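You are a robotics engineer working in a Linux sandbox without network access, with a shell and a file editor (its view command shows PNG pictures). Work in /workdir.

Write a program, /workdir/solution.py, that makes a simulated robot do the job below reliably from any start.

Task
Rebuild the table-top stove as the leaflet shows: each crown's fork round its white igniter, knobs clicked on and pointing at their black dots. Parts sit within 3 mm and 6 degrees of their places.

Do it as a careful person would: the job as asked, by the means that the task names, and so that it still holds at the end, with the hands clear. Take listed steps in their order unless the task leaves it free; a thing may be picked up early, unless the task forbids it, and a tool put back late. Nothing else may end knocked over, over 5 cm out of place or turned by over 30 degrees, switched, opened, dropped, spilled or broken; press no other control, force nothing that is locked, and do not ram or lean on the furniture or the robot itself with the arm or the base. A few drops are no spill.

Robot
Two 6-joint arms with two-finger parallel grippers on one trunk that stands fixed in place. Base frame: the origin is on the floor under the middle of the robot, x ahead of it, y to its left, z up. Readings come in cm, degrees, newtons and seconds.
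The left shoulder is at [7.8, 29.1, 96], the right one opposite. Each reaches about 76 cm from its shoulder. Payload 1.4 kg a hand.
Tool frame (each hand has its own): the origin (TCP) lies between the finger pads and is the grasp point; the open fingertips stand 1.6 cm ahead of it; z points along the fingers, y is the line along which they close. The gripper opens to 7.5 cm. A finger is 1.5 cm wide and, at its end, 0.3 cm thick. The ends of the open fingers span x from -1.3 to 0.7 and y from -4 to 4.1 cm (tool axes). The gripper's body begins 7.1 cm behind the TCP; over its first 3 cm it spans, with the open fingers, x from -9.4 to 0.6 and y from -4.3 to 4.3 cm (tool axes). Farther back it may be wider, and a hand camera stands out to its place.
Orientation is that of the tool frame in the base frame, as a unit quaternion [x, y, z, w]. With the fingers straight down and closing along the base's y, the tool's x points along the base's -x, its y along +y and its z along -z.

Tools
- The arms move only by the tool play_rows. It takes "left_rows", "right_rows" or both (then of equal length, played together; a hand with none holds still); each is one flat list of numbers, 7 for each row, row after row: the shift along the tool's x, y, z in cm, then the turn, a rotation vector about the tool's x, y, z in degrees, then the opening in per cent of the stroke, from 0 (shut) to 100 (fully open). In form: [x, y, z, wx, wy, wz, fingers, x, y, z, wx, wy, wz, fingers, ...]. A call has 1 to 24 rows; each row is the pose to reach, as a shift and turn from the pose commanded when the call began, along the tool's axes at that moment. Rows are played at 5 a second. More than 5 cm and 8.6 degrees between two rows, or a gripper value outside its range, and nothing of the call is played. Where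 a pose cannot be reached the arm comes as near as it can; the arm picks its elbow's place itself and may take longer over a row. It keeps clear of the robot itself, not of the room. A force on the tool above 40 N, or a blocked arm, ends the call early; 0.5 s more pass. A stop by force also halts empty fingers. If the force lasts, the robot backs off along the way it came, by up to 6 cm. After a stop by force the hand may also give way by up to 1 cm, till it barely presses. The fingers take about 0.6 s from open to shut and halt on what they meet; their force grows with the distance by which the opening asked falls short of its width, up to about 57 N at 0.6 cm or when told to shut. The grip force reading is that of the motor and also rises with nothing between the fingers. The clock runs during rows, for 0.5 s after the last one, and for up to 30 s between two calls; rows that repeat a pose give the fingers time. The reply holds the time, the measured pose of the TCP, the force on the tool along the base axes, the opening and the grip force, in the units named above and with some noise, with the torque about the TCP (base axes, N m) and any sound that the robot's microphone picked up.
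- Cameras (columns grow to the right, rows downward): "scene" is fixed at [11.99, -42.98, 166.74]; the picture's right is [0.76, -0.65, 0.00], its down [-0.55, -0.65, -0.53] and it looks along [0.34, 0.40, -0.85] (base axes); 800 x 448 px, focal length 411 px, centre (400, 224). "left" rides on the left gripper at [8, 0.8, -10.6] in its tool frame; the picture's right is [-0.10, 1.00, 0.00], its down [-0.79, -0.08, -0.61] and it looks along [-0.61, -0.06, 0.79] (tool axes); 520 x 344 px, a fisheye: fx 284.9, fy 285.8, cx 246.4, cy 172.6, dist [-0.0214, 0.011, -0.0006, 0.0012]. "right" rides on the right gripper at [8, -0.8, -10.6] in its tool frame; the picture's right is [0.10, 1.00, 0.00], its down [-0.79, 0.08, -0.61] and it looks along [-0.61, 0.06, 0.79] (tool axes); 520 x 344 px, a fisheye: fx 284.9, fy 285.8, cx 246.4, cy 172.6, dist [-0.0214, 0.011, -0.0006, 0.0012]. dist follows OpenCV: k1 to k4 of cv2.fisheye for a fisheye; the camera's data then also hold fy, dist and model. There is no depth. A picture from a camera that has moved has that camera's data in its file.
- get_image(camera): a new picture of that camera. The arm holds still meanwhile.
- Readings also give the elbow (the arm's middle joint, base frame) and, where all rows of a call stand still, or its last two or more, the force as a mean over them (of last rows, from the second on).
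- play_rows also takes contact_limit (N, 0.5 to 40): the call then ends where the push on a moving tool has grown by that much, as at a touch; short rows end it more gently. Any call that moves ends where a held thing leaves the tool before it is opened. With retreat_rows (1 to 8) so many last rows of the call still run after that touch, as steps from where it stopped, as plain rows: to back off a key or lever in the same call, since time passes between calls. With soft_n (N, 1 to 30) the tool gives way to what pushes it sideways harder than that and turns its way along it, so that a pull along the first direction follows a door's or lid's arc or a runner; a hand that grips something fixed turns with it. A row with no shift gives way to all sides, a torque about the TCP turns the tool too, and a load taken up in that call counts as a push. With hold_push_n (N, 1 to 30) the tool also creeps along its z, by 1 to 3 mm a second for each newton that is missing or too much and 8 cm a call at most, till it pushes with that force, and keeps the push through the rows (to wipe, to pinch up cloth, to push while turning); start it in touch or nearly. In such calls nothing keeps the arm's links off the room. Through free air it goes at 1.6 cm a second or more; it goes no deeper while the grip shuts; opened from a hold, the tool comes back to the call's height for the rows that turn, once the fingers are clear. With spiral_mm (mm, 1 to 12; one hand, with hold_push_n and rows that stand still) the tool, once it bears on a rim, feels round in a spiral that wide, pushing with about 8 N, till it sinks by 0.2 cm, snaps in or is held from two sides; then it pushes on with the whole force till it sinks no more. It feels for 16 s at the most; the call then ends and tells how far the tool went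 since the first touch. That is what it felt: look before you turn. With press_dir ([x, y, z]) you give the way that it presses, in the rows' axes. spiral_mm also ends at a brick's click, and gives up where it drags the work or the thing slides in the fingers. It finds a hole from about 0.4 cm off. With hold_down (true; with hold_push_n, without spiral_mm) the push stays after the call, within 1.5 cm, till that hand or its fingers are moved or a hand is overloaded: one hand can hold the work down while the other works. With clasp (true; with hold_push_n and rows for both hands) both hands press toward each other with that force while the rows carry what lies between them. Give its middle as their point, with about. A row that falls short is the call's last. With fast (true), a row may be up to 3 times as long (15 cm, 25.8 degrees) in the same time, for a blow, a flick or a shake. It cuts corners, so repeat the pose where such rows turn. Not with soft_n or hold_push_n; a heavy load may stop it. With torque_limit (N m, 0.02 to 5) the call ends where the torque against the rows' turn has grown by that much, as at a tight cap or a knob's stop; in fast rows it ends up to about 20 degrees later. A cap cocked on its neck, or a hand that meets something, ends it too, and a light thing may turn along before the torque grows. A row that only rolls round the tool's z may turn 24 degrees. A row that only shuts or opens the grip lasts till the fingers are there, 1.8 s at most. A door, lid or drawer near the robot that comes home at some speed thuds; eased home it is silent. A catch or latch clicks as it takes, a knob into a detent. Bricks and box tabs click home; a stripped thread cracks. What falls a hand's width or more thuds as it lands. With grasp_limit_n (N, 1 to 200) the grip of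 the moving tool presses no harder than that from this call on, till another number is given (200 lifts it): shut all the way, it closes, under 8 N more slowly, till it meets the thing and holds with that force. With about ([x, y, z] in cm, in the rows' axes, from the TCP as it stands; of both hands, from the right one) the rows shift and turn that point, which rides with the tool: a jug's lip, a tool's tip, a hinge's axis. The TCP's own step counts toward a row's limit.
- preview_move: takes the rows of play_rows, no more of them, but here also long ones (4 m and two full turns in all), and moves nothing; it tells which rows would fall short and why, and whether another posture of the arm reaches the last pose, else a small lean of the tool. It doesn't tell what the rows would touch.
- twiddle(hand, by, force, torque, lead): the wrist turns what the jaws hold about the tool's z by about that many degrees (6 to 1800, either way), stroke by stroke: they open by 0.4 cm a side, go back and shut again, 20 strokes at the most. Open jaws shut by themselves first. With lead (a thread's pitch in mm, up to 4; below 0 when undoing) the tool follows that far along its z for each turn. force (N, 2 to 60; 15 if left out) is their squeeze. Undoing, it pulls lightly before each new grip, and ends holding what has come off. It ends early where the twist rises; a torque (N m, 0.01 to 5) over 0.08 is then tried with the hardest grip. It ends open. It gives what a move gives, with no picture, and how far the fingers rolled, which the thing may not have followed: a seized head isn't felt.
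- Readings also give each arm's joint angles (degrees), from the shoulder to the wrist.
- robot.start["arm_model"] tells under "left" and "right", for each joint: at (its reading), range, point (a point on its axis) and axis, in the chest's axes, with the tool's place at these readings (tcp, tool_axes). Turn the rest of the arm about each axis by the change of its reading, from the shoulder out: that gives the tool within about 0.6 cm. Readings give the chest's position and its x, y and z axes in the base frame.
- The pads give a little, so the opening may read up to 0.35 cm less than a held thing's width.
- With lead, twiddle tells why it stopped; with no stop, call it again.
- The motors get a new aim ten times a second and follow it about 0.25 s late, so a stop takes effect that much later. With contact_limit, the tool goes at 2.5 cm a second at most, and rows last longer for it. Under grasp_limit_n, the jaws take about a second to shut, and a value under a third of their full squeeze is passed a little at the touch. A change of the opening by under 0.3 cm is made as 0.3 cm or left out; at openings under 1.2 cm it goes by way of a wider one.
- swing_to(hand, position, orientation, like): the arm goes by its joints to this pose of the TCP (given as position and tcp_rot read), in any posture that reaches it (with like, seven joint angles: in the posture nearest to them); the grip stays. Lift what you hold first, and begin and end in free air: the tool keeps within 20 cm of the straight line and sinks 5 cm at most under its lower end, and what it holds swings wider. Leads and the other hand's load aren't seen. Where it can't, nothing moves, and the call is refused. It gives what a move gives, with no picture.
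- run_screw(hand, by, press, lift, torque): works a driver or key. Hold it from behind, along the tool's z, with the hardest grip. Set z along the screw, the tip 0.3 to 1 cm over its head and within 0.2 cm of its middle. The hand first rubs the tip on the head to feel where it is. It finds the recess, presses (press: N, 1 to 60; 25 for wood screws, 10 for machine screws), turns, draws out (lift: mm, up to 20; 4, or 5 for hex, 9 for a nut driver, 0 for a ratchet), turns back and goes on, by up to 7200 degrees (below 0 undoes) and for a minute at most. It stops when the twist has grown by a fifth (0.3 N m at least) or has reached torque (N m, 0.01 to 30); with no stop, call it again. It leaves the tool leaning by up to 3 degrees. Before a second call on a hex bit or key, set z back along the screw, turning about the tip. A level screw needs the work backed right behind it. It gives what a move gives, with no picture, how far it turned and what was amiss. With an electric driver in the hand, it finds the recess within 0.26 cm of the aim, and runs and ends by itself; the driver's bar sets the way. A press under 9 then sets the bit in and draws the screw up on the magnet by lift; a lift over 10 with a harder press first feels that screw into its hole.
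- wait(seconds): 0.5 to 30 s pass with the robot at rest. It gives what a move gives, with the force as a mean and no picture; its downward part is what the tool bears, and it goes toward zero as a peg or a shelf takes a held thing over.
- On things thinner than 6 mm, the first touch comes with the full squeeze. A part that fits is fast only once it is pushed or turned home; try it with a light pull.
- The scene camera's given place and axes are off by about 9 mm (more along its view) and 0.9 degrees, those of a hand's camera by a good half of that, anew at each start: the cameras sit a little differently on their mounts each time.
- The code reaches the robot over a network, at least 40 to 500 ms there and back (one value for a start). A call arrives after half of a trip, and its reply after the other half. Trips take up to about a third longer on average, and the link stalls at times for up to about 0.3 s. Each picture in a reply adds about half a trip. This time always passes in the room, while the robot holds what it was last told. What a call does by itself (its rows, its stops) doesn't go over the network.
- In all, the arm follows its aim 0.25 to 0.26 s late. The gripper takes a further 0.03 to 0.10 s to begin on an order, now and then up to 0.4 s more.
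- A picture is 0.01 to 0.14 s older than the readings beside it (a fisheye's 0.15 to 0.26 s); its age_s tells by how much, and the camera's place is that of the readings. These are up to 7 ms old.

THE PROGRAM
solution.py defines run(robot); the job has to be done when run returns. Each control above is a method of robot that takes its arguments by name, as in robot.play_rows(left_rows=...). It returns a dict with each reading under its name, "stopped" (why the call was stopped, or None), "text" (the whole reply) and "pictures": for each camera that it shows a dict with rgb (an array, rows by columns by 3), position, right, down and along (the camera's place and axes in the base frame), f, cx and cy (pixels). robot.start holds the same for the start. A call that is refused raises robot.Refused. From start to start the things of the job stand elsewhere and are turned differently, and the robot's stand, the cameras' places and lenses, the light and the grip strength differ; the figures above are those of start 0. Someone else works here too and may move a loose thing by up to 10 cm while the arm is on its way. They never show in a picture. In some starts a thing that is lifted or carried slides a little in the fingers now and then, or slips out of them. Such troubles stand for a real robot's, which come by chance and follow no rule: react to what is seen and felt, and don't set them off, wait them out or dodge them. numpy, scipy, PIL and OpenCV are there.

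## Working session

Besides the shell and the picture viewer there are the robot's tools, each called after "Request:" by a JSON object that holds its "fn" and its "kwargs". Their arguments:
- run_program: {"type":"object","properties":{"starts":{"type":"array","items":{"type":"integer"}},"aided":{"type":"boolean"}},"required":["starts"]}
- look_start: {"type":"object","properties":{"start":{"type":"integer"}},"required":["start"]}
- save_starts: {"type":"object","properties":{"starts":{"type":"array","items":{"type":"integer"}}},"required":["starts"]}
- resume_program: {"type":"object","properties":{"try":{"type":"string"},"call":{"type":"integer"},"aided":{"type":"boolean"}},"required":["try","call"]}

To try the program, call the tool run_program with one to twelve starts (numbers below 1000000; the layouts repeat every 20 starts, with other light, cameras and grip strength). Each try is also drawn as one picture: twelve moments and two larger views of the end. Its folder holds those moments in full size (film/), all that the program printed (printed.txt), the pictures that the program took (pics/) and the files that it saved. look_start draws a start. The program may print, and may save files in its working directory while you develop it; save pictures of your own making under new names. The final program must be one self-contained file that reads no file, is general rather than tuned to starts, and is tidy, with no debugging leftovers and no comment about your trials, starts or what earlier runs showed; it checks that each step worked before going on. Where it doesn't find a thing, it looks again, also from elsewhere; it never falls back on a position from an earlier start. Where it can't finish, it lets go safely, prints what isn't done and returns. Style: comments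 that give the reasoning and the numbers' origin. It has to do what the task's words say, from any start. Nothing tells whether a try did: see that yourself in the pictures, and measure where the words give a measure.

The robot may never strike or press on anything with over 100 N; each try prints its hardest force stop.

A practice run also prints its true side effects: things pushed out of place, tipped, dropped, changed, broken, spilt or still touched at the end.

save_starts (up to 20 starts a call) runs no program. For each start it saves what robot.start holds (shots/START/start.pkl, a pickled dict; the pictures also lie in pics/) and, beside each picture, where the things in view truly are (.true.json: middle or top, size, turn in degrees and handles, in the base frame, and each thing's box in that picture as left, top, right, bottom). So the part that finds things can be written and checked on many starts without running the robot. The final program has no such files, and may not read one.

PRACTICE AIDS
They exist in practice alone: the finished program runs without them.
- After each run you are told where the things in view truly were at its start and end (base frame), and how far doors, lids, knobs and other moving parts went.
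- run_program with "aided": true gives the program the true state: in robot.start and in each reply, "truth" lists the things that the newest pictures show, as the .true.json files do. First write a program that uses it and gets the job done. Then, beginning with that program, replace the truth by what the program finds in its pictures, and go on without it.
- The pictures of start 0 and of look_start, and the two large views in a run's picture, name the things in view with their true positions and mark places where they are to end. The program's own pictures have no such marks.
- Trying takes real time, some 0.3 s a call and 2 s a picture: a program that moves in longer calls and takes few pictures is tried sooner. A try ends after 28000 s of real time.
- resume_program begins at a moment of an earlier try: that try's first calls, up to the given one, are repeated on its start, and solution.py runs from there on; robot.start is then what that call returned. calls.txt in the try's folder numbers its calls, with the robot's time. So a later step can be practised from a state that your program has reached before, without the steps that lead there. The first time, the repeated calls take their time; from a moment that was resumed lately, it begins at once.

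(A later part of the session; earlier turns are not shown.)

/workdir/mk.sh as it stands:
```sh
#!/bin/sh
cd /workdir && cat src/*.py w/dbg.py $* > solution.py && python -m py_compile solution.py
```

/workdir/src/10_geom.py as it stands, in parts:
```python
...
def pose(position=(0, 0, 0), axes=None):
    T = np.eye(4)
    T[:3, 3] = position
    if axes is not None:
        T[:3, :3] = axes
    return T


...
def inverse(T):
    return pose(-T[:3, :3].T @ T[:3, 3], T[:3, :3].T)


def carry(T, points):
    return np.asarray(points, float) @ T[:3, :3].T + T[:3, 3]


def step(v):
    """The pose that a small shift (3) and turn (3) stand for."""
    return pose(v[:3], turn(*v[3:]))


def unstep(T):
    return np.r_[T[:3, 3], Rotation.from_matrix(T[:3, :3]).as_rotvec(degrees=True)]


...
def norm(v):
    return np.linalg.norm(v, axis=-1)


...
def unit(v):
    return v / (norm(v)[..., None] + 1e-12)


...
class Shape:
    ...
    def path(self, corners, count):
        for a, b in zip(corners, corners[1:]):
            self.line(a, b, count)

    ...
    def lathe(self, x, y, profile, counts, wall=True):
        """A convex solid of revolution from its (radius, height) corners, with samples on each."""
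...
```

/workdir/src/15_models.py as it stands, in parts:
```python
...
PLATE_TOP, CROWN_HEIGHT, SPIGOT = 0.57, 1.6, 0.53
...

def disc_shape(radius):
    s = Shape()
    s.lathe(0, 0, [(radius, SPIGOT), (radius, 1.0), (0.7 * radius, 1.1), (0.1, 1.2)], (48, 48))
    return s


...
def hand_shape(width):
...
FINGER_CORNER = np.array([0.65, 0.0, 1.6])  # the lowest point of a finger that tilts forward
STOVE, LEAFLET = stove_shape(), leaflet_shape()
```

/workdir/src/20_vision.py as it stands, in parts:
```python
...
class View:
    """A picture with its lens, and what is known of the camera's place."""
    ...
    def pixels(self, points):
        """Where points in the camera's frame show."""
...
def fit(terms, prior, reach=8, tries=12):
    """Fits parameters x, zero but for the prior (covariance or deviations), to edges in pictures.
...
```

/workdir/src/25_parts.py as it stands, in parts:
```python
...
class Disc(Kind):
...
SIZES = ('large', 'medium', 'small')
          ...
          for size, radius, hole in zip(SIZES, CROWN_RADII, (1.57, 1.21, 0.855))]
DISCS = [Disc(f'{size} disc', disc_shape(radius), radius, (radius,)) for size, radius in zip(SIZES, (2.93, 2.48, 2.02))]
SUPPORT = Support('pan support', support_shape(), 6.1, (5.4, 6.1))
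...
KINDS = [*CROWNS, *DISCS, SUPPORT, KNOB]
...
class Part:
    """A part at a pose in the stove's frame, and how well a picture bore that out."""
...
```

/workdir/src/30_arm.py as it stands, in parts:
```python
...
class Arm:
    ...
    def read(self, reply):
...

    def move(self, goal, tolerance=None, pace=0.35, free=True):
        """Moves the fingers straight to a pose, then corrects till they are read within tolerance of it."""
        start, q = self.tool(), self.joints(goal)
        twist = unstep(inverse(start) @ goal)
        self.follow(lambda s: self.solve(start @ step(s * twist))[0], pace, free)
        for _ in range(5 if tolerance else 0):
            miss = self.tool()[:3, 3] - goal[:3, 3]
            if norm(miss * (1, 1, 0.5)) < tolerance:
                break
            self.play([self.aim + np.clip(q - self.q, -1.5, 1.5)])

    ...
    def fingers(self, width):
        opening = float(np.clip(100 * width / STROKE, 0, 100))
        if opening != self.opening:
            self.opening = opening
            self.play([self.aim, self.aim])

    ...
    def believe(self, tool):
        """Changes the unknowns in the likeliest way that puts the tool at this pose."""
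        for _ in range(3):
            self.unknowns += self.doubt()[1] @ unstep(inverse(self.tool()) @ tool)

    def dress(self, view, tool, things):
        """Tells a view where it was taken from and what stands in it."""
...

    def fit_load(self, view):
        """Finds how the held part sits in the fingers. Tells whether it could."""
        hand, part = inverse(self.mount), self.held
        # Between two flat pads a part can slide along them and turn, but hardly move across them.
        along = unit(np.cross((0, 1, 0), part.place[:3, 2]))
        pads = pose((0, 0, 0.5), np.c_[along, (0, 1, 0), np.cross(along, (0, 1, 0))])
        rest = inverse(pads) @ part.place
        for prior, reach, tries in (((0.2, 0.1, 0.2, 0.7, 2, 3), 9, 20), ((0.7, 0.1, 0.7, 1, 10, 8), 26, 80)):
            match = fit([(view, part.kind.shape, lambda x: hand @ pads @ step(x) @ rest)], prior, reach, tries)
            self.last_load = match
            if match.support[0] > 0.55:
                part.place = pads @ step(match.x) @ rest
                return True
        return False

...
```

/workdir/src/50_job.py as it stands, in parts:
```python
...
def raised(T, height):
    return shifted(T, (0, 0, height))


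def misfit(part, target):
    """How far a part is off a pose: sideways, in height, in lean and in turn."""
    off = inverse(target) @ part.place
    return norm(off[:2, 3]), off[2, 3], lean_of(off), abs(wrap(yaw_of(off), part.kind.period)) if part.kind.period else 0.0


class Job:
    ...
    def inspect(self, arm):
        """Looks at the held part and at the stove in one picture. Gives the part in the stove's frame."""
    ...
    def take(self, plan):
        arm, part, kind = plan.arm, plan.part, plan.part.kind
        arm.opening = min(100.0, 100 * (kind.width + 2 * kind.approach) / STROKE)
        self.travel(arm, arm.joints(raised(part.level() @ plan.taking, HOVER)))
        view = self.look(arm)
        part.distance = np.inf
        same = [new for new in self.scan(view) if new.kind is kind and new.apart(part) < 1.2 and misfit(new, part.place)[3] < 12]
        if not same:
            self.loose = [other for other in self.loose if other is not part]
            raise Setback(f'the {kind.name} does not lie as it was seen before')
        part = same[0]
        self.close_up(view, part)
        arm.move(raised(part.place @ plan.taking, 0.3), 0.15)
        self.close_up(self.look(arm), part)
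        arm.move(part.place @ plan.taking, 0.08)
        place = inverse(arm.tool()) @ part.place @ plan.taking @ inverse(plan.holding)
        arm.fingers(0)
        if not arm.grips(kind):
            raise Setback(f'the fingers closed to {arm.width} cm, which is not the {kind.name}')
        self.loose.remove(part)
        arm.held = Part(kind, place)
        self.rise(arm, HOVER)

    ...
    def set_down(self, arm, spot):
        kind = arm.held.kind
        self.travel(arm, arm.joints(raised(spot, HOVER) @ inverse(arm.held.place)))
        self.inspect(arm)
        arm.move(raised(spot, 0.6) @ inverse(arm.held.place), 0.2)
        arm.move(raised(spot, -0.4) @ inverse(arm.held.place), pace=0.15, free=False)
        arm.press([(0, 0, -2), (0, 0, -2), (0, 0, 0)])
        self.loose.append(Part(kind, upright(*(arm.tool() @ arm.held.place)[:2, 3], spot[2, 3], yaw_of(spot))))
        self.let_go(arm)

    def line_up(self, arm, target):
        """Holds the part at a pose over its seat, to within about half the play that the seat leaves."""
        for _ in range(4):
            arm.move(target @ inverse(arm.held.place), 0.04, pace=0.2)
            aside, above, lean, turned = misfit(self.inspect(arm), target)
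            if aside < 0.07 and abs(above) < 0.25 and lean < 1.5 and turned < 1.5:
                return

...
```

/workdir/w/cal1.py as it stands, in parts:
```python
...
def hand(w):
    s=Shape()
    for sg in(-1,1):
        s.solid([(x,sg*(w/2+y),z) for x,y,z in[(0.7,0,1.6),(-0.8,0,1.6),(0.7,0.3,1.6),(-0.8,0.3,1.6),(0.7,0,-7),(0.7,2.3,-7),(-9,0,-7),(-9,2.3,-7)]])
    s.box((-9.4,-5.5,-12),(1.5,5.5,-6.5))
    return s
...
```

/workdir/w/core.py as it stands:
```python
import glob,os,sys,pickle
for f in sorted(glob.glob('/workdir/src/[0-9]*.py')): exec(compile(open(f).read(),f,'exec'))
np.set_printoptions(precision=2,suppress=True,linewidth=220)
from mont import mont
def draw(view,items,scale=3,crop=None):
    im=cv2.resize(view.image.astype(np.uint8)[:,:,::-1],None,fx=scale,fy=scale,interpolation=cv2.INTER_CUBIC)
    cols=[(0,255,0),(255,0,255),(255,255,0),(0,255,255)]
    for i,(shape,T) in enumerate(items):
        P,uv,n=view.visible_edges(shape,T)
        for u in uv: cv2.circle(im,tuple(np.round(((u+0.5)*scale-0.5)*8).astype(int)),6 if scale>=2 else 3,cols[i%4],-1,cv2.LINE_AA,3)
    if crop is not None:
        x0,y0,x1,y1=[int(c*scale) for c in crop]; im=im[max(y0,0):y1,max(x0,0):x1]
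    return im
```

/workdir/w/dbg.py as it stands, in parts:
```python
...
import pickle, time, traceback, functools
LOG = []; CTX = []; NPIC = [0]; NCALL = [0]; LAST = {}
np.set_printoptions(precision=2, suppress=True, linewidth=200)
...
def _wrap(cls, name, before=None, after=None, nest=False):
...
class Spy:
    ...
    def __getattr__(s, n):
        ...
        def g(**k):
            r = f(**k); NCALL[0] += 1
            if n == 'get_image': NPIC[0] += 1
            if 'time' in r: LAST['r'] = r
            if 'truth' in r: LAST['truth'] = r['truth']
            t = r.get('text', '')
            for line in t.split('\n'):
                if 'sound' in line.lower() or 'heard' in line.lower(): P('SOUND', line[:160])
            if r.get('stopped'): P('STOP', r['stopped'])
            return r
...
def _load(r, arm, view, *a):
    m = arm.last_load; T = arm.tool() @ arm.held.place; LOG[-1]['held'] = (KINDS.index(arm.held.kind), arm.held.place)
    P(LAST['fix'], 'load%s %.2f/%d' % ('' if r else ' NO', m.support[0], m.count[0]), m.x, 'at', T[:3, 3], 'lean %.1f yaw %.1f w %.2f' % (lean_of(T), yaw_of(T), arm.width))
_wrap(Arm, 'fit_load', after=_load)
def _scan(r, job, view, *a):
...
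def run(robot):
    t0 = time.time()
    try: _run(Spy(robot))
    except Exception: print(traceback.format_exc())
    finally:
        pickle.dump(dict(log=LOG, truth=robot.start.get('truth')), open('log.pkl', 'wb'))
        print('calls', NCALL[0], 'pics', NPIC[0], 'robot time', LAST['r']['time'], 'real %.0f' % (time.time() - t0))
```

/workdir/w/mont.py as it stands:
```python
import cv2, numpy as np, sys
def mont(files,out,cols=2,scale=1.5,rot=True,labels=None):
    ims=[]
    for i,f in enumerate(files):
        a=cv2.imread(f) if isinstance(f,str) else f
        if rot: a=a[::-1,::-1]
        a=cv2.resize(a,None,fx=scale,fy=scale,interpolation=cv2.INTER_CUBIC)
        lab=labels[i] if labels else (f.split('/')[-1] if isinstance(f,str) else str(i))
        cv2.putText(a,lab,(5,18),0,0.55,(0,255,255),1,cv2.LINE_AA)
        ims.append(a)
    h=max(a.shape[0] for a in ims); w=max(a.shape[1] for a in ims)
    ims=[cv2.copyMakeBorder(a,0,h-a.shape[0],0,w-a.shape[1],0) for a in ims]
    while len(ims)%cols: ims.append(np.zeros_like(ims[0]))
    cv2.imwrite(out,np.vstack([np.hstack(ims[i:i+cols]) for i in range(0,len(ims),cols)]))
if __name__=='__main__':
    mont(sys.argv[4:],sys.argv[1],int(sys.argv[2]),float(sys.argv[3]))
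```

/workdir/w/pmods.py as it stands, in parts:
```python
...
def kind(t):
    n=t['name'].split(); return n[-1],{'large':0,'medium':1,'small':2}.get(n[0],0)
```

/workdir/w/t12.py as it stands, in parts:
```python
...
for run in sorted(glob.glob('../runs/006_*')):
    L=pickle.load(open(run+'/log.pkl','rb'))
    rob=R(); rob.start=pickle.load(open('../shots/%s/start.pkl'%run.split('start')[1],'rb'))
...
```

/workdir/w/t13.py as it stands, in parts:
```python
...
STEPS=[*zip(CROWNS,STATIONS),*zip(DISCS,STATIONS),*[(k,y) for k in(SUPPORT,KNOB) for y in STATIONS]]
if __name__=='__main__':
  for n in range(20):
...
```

View /workdir/runs/008_start11/film.png

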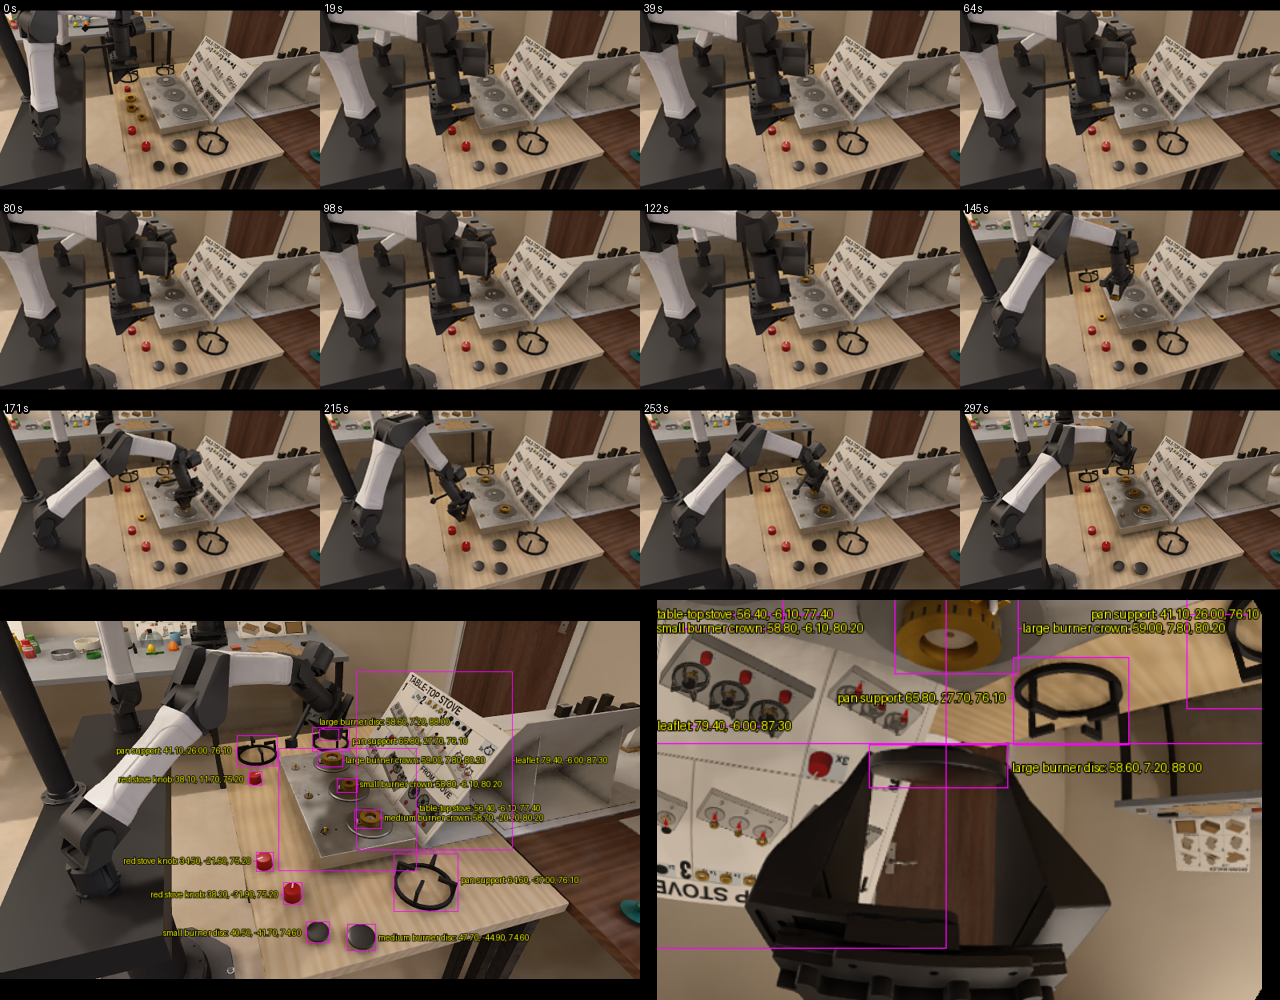

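```bash
cd /workdir/w && cat > ov.py <<'EOF'
# usage: ov.py RUN n1 n2 ... [-z zoom] [-raw]
from core import *
import json
def load(run):
    run=sorted(glob.glob('/workdir/runs/%s*'%run))[0]
    L=pickle.load(open(run+'/log.pkl','rb'))
    pics=[f for f in sorted(glob.glob(run+'/pics/*.png'),key=lambda f:int(os.path.basename(f).split('_')[0])) if not os.path.basename(f).startswith('000_')]
    return run,L,pics
def picture(f):
    d=json.load(open(f[:-4]+'.json')); d['rgb']=cv2.imread(f)[:,:,::-1].copy(); return d
def view_of(e,pics):
    v=View(picture(pics[e['n']-1])); v.room=e['room']; hand=inverse(e['mount'])
    v.blockers=[(hand_shape(e['width']),hand),(STOVE,v.room),(LEAFLET,v.room)]+[(KINDS[k].shape,v.room@p) for k,p in e['things']]
    if e['held']: v.blockers.append((KINDS[e['held'][0]].shape,hand@e['held'][1]))
    return v
if __name__=='__main__':
    a=sys.argv[1:]; raw='-raw' in a; z=float(a[a.index('-z')+1]) if '-z' in a else 0
    ns=[int(x) for x in a[1:(a.index('-z') if '-z' in a else None)] if x[0]!='-']
    run,L,pics=load(a[0]); ims=[]
    for n in ns:
        e=[e for e in L['log'] if e['n']==n][-1]; v=view_of(e,pics); hand=inverse(e['mount'])
        items=[(STOVE,v.room)]+([(KINDS[e['held'][0]].shape,hand@e['held'][1])] if e['held'] else [])+[(KINDS[k].shape,v.room@p) for k,p in e.get('found',[])]
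        if z:
            u=v.pixels(carry(hand,(0.3,0,1.0))); w,h=int(380/z),int(250/z); u=np.round(u)
            im=draw(v,[] if raw else items,z,(u[0]-w,u[1]-h,u[0]+w,u[1]+h))
        else: im=draw(v,[] if raw else items,1.5)
        im=np.ascontiguousarray(im[::-1,::-1]); cv2.putText(im,'#%d'%n,(5,20),0,0.7,(0,255,255),2); ims.append(im)
    H=max(i.shape[0] for i in ims); W=max(i.shape[1] for i in ims); ims=[np.pad(i,((0,H-i.shape[0]),(0,W-i.shape[1]),(0,0))) for i in ims]
    if len(ims)>1 and len(ims)%2: ims.append(0*ims[0])
    cv2.imwrite('/workdir/w/a.png',np.vstack([np.hstack(ims[i:i+2]) for i in range(0,len(ims),2)]))
EOF
python ov.py 008 42 43 44 19 -z 3.5; tail -30 ../runs/008_start11/calls.txt | cut -c1-150
```

```text
177 251.0 s play_rows
178 251.3 s get_image
179 253.3 s play_rows
180 254.3 s play_rows
181 255.3 s play_rows
182 255.6 s get_image
183 258.6 s play_rows
184 261.9 s play_rows
185 262.2 s get_image
186 263.4 s play_rows
187 264.8 s play_rows
188 267.3 s play_rows
189 267.6 s get_image
190 272.6 s play_rows
191 272.9 s get_image
192 275.9 s play_rows
193 276.9 s play_rows
194 277.9 s play_rows
195 279.1 s play_rows
196 280.1 s play_rows
197 280.5 s get_image
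198 282.5 s play_rows
199 283.5 s play_rows
200 284.5 s play_rows
201 285.5 s play_rows
202 287.4 s play_rows
203 289.5 s play_rows
204 294.1 s play_rows
205 294.5 s get_image
206 296.7 s play_rows
```

View /workdir/w/a.png

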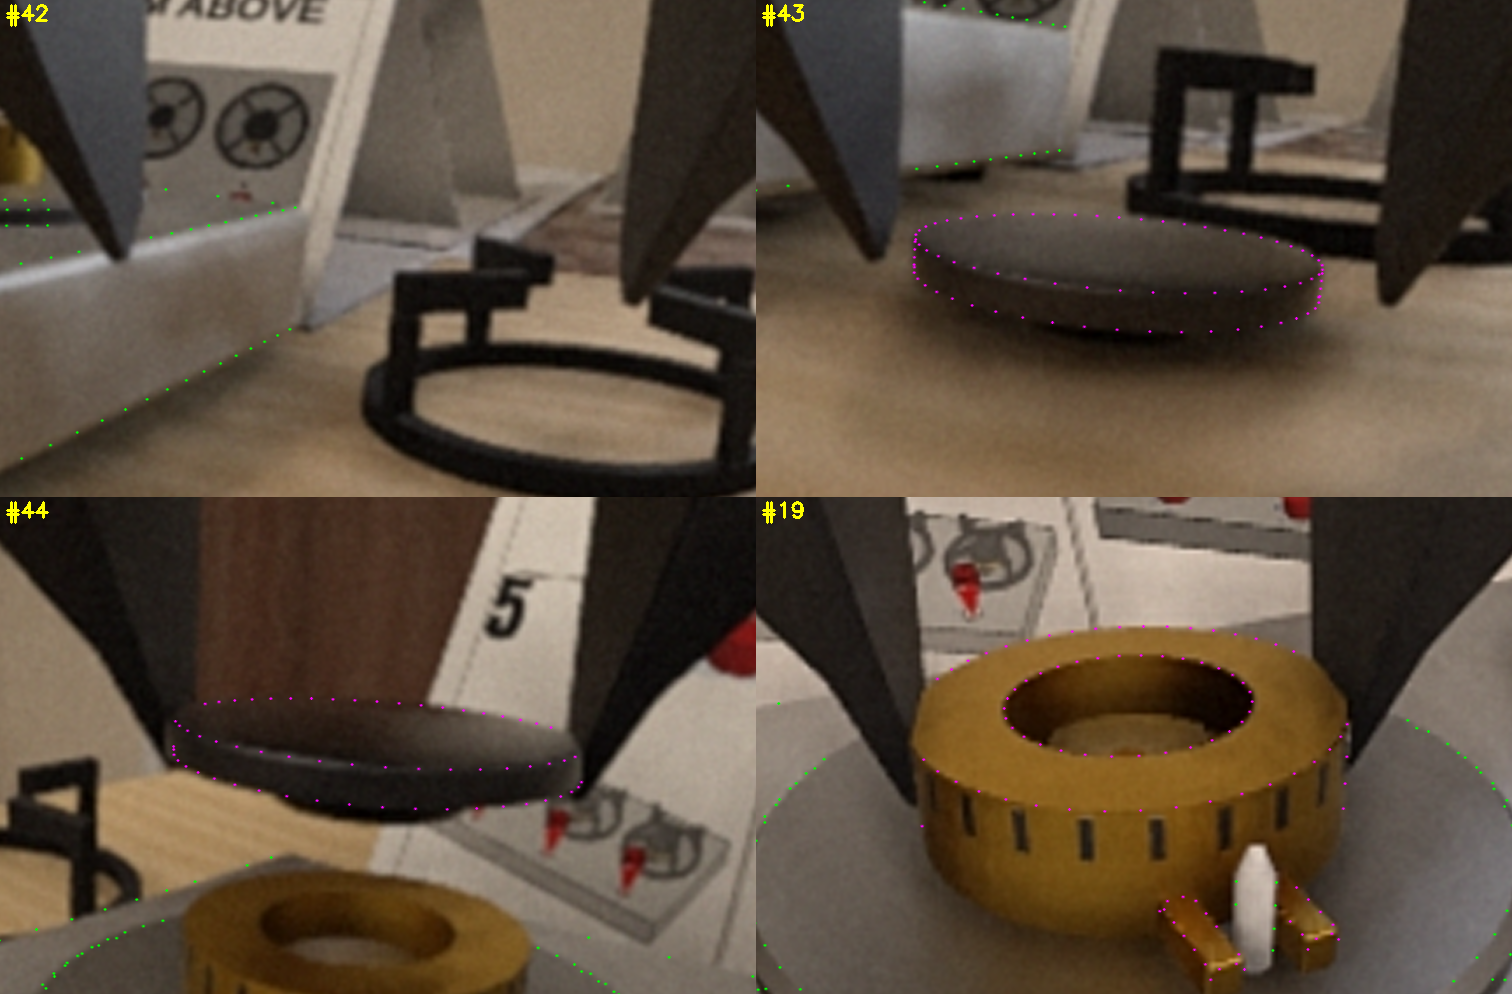

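```bash
cd /workdir && python - <<'EOF'
p='src/15_models.py'; s=open(p).read()
s=s.replace('''def disc_shape(radius):
    s = Shape()
''','''def disc_shape(radius, spigot):
    s = Shape()
    s.lathe(0, 0, [(spigot, 0.1), (spigot, SPIGOT), (spigot - 0.1, 0)], (0, 0, 36))
''')
open(p,'w').write(s)
p='src/25_parts.py'; s=open(p).read()
s=s.replace('''DISCS = [Disc(f'{size} disc', disc_shape(radius), radius, (radius,)) for size, radius in zip(SIZES, (2.93, 2.48, 2.02))]''',
'''DISCS = [Disc(f'{size} disc', disc_shape(radius, spigot), radius, (radius,))
         for size, radius, spigot in zip(SIZES, (2.93, 2.48, 2.02), (1.52, 1.17, 0.81))]''')
open(p,'w').write(s)
EOF
cd w && cat > t15.py <<'EOF'
from ov import *
run,L,pics=load('008'); e=L['log'][43]; v=view_of(e,pics); hand=inverse(e['mount']); k=DISCS[0]
e3=L['log'][42]; print(e['n'],'corner in part',carry(inverse(e['held'][1]),FINGER_CORNER))
for e_ in L['log']:
    if e_['held'] and e_['n'] in(12,23,34): print(carry(inverse(e_['held'][1]),FINGER_CORNER),(e_['held'][1])[:3,3])
T=hand@e['held'][1]
m=fit([(v,k.shape,lambda x:T@step(x))],(.08,.08,.08,1,1,1),8); print(m.x,m.support,m.count,np.sqrt(np.diag(m.covariance)))
u=v.pixels(T[:3,3]); c=(u[0]-75,u[1]-40,u[0]+75,u[1]+45)
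cv2.imwrite('a.png',np.vstack([draw(v,[(k.shape,T)],7,c)[::-1,::-1],draw(v,[(k.shape,T@step(m.x))],7,c)[::-1,::-1]]))
EOF
python t15.py
```

```text
44 corner in part [0.01 0.06 0.16]
[-0.21  0.06  0.39] [ 0.65 -0.01  2.05]
[-0.18  0.15  0.41] [0.64 0.03 2.07]
[-0.11 -0.09  0.57] [0.86 0.02 2.15]
[-0.    0.01 -0.02 -0.44 -0.47  0.  ] [0.55] [75] [0.07 0.04 0.02 0.49 0.38 1.  ]
```

View /workdir/w/a.png

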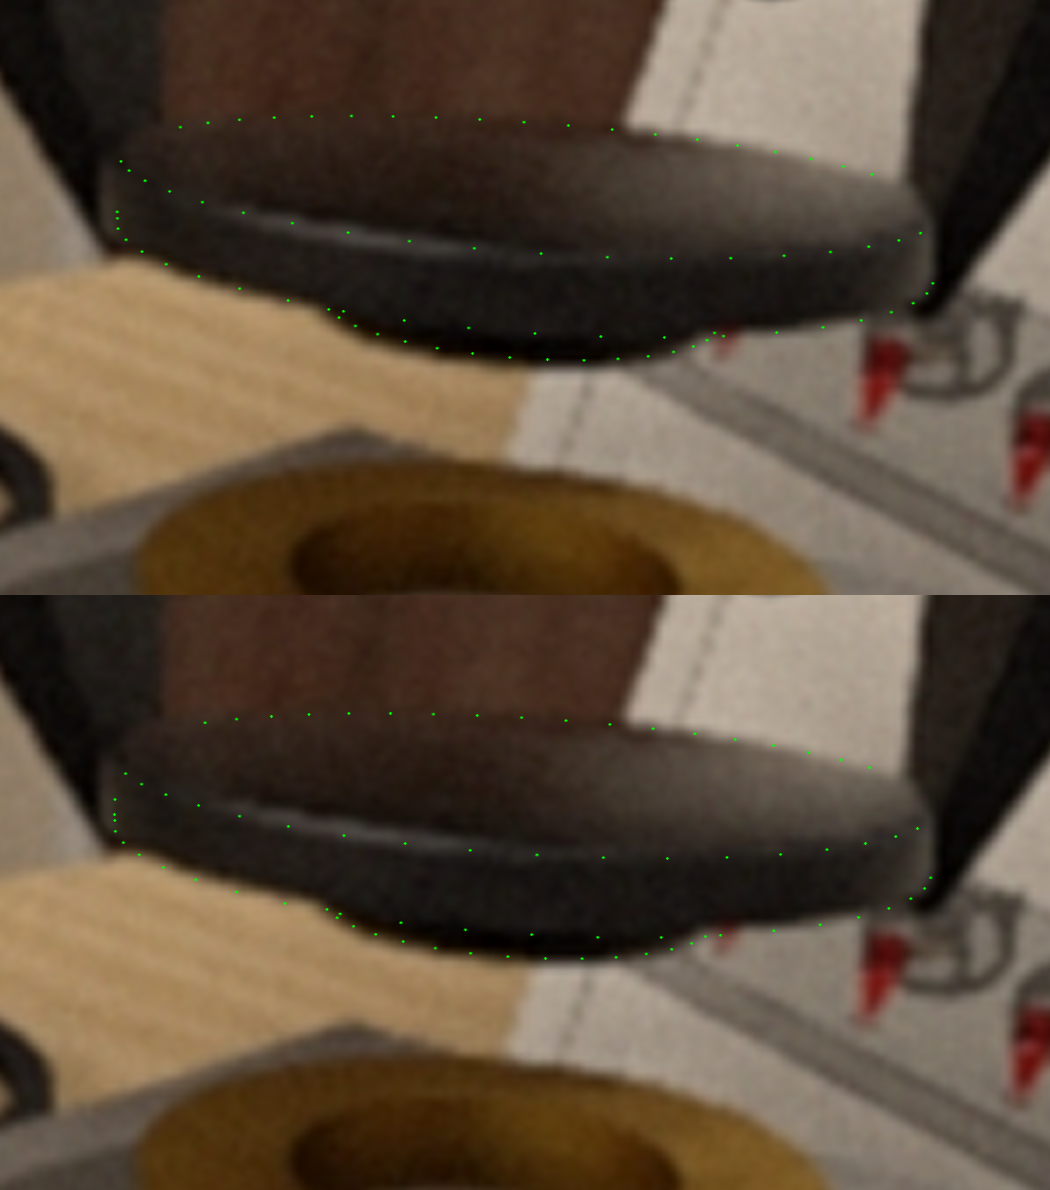

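```bash
cd /workdir/w && python - <<'EOF'
from ov import *
run,L,pics=load('008')
for t in L['truth']: print({k:v for k,v in t.items() if k not in('box','boxes')})
print(L['log'][43]['truth'][:3])
EOF
cat pmods.py | head -60
```

```text
{'name': 'table-top stove', 'centre': [56.4, -6.1, 77.4], 'size': [43.0, 22.0, 6.8], 'yaw': -91.0, 'tilt': 0, 'foot_top_z': [74.0, 80.8]}
{'name': 'large burner crown', 'centre': [38.0, 3.0, 74.8], 'size': [5.6, 6.8, 1.6], 'yaw': -163.0, 'tilt': 0, 'foot_top_z': [74.0, 75.6]}
{'name': 'large burner disc', 'centre': [51.1, -34.8, 74.6], 'size': [5.9, 5.9, 1.2], 'yaw': -124.0, 'tilt': 0, 'foot_top_z': [74.0, 75.2]}
{'name': 'pan support', 'centre': [65.8, 27.7, 76.1], 'size': [12.2, 12.2, 4.3], 'yaw': 138.0, 'tilt': 0, 'foot_top_z': [74.0, 78.3]}
{'name': 'small burner crown', 'centre': [40.3, -13.6, 74.8], 'size': [3.8, 5.0, 1.6], 'yaw': -159.0, 'tilt': 0, 'foot_top_z': [74.0, 75.6]}
{'name': 'small burner disc', 'centre': [40.5, -41.7, 74.6], 'size': [4.1, 4.1, 1.2], 'yaw': -46.0, 'tilt': 0, 'foot_top_z': [74.0, 75.2]}
{'name': 'pan support', 'centre': [64.6, -37.0, 76.1], 'size': [12.2, 12.2, 4.3], 'yaw': 88.0, 'tilt': 0, 'foot_top_z': [74.0, 78.3]}
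{'name': 'medium burner crown', 'centre': [37.7, -6.1, 74.8], 'size': [4.7, 5.9, 1.6], 'yaw': 91.0, 'tilt': 0, 'foot_top_z': [74.0, 75.6]}
{'name': 'medium burner disc', 'centre': [47.7, -44.9, 74.6], 'size': [5.0, 5.0, 1.2], 'yaw': 96.0, 'tilt': 0, 'foot_top_z': [74.0, 75.2]}
{'name': 'pan support', 'centre': [41.1, 26.0, 76.1], 'size': [12.2, 12.2, 4.3], 'yaw': -39.0, 'tilt': 0, 'foot_top_z': [74.0, 78.3]}
{'name': 'red stove knob', 'centre': [38.1, 11.7, 75.2], 'size': [3.6, 3.6, 2.4], 'yaw': -75.0, 'tilt': 0, 'foot_top_z': [74.0, 76.4]}
{'name': 'red stove knob', 'centre': [34.5, -21.6, 75.2], 'size': [3.6, 3.6, 2.4], 'yaw': 106.0, 'tilt': 0, 'foot_top_z': [74.0, 76.4]}
{'name': 'red stove knob', 'centre': [38.2, -31.9, 75.2], 'size': [3.6, 3.6, 2.4], 'yaw': -20.0, 'tilt': 0, 'foot_top_z': [74.0, 76.4]}
[{'name': 'table-top stove', 'centre': [56.4, -6.1, 77.4], 'size': [43.0, 22.0, 6.8], 'yaw': -91.0, 'tilt': 0, 'foot_top_z': [74.0, 80.8]}, {'name': 'large burner crown', 'centre': [59.0, 7.8, 80.2], 'size': [5.6, 6.8, 1.6], 'yaw': -91.0, 'tilt': 0, 'foot_top_z': [79.4, 81.0]}, {'name': 'large burner disc', 'centre': [58.7, 7.2, 84.0], 'size': [5.9, 5.9, 1.2], 'yaw': -109.0, 'tilt': 2, 'foot_top_z': [83.3, 84.7]}]
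from mods import *
def bar(s,low,high,T,lab,counts=(4,4,4)):
    s.box(low,high,T)
    for ax in range(3):
        if not counts[ax]: continue
        o=[i for i in range(3) if i!=ax]
        for a in(low,high):
            for b in(low,high):
                p=np.zeros(3); p[o[0]]=a[o[0]]; p[o[1]]=b[o[1]]; q=p.copy(); p[ax]=low[ax]; q[ax]=high[ax]
                s.line(carry(T,p),carry(T,q),lab+str(ax),counts[ax])
def crown(P,k):
    s=Shape(); r=P[f'r{k}']; h=P['h']
    s.lathe(0,0,[(r,0),(r,h)],'c',counts=48); s.circle(0,0,h,P[f'i{k}'],'hole',32)
    for sg in(-1,1):
        y=sorted([sg*P['g'],sg*P['o']]); bar(s,(-r-P['l'],y[0],P['z0']),(-r+0.1,y[1],P['z1']),np.eye(4),'fork',(5,2,2))
    return s
PC=dict(r0=2.8,r1=2.35,r2=1.9,i0=1.57,i1=1.22,i2=.86,h=1.6,g=.45,o=.75,l=1.2,z0=0.0,z1=.33)
def disc(P,k):
    s=Shape(); r=P[f'r{k}']
    s.lathe(0,0,[(r,P['z0']),(r,P['z1'])],'d',counts=48); s.lathe(0,0,[(r,P['z1']),(0.7*r,P['z1']+0.1),(0.1,1.2)],circles=(),walls=())
    return s
PD=dict(r0=2.95,r1=2.5,r2=2.05,z0=.55,z1=1.0)
def knob(P,k):
    s=Shape()
    s.lathe(0,0,[(P['r0'],0),(P['r1'],P['z1']),(P['r2'],P['h'])],'k',counts=36)
    c=[(P['m0'],-P['mw'],P['h']+.02),(P['m1'],-P['mw'],P['h']+.02),(P['m1'],P['mw'],P['h']+.02),(P['m0'],P['mw'],P['h']+.02)]
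    s.line(c[0],c[1],'mark',6); s.line(c[2],c[3],'mark',6); s.line(c[3],c[0],'markend',2)
    return s
PK=dict(r0=1.78,r1=1.62,z1=2.25,r2=1.47,h=2.4,m0=.1,m1=1.5,mw=.15)
def support(P,k):
    s=Shape(); n=24
    for i in range(n):
        s.solid([r*level((i+j)*360/n)+(0,0,z) for j in(0,1) for r in(P['ri']/np.cos(np.pi/n),P['ro']) for z in(0,P['h'])])
    for r,a in((P['ri'],'in'),(P['ro'],'out')):
        for z,b in((0,'0'),(P['h'],'1')): s.circle(0,0,z,r,a+b,72)
    for i in range(4):
        T=upright(0,0,0,45+90*i)
        bar(s,(P['p0'],-P['pw'],P['h']),(P['p1'],P['pw'],P['b0']),T,'post',(0,0,6))
        bar(s,(P['bi'],-P['bw'],P['b0']),(P['p1'],P['bw'],P['b1']),T,'bar',(8,2,2))
    return s
PS=dict(ri=5.45,ro=6.1,h=.7,p0=5.5,p1=6.1,pw=.3,b0=3.3,b1=4.25,bi=2.45,bw=.3)
KIND={'crown':(crown,PC,90),'disc':(disc,PD,0),'knob':(knob,PK,90),'support':(support,PS,0)}
def kind(t):
    n=t['name'].split(); return n[-1],{'large':0,'medium':1,'small':2}.get(n[0],0)
```

```bash
cd /workdir && python - <<'EOF'
p='src/25_parts.py'; s=open(p).read()
s=s.replace("(2.93, 2.48, 2.02)","(2.945, 2.495, 2.04)")
open(p,'w').write(s)
p='src/30_arm.py'; s=open(p).read()
a=s.index('    def fit_load('); b=s.index('    def picture(')
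s=s[:a]+'''    def hold(self, kind, place):
        self.held, self.taken = Part(kind, place), place

    def fit_load(self, view):
        """Finds how the held part sits in the fingers. Tells whether it could."""
        def near(place, prior, reach, tries):
            # Between two flat pads a part can slide along them and turn, but hardly move across them.
            along = unit(np.cross((0, 1, 0), place[:3, 2]))
            pads = pose((0, 0, 0.5), np.c_[along, (0, 1, 0), np.cross(along, (0, 1, 0))])
            rest = inverse(pads) @ place
            match = fit([(view, self.held.kind.shape, lambda x: inverse(self.mount) @ pads @ step(x) @ rest)], prior, reach, tries)
            self.last_load = match
            return match.support[0], pads @ step(match.x) @ rest

        # A dark part hardly stands out from the fingers, so its pose at the grasp counts till it is plainly wrong.
        firm = (0.08, 0.07, 0.08, 0.6, 1.2, 1.5)
        support, place = near(self.taken, firm, 6, 8)
        if support < 0.72:
            slid = near(self.taken, (0.6, 0.1, 0.6, 1, 9, 7), 24, 80)[1]
            other, moved = near(slid, firm, 6, 8)
            if other > max(support + 0.08, 0.5):
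                support, place, self.taken = other, moved, moved
        self.held.place, self.held.support = place, support
        return support > 0.35

'''+s[b:]
s=s.replace("range(5 if tolerance else 0)","range(3 if tolerance else 0)").replace("norm(miss * (1, 1, 0.5)) < tolerance","norm(miss * (1, 1, upward)) < tolerance")
s=s.replace("def move(self, goal, tolerance=None, pace=0.35, free=True):","def move(self, goal, tolerance=None, upward=0.4, pace=0.4, free=True):")
open(p,'w').write(s)
p='src/50_job.py'; s=open(p).read()
s=s.replace("arm.held = Part(kind, place)","arm.hold(kind, place)")
s=s.replace('''        arm.move(raised(part.place @ plan.taking, 0.3), 0.15)
''','''        arm.move(raised(part.place @ plan.taking, 0.3), 0.35)
''').replace("arm.move(part.place @ plan.taking, 0.08)","arm.move(part.place @ plan.taking, 0.17, upward=1.2)")
s=s.replace('''        for _ in range(4):
            arm.move(target @ inverse(arm.held.place), 0.04, pace=0.2)
            aside, above, lean, turned = misfit(self.inspect(arm), target)
            if aside < 0.07 and abs(above) < 0.25 and lean < 1.5 and turned < 1.5:''','''        for _ in range(3):
            arm.move(target @ inverse(arm.held.place), 0.08, pace=0.25)
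            aside, above, lean, turned = misfit(self.inspect(arm), target)
            if aside < 0.12 and abs(above) < 0.35 and lean < 1.5 and turned < 1.5:''')
s=s.replace("arm.move(raised(spot, 0.6) @ inverse(arm.held.place), 0.2)","arm.move(raised(spot, 0.6) @ inverse(arm.held.place), 0.4)")
open(p,'w').write(s)
p='w/dbg.py'; s=open(p).read()
s=s.replace("r = f(**k); NCALL[0] += 1","t0 = time.time(); r = f(**k); NCALL[0] += 1; SPENT[n] = SPENT.get(n, 0) + time.time() - t0")
s=s.replace("LOG = [];","SPENT = {}; LOG = [];").replace("'real %.0f' % (time.time() - t0))","'real %.0f' % (time.time() - t0), {k: round(v) for k, v in SPENT.items()})")
s=s.replace("'load%s %.2f/%d' % ('' if r else ' NO', m.support[0], m.count[0]), m.x,","'load%s %.2f' % ('' if r else ' NO', arm.held.support), 'SLID' if arm.taken is not LAST['taken'] else '', unstep(inverse(arm.held.place) @ LAST['taken']).round(1),")
s=s.replace("_wrap(Arm, 'fit_load', after=_load)","_wrap(Arm, 'fit_load', before=lambda arm, v: LAST.update(taken=arm.taken), after=_load)")
s=s.replace("        print('calls'","        open('/dev/null', 'w'); print('\\n' * 0 + '.' * 1500); print('calls'")
open(p,'w').write(s)
EOF
./mk.sh
```

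```text
(no output)
```

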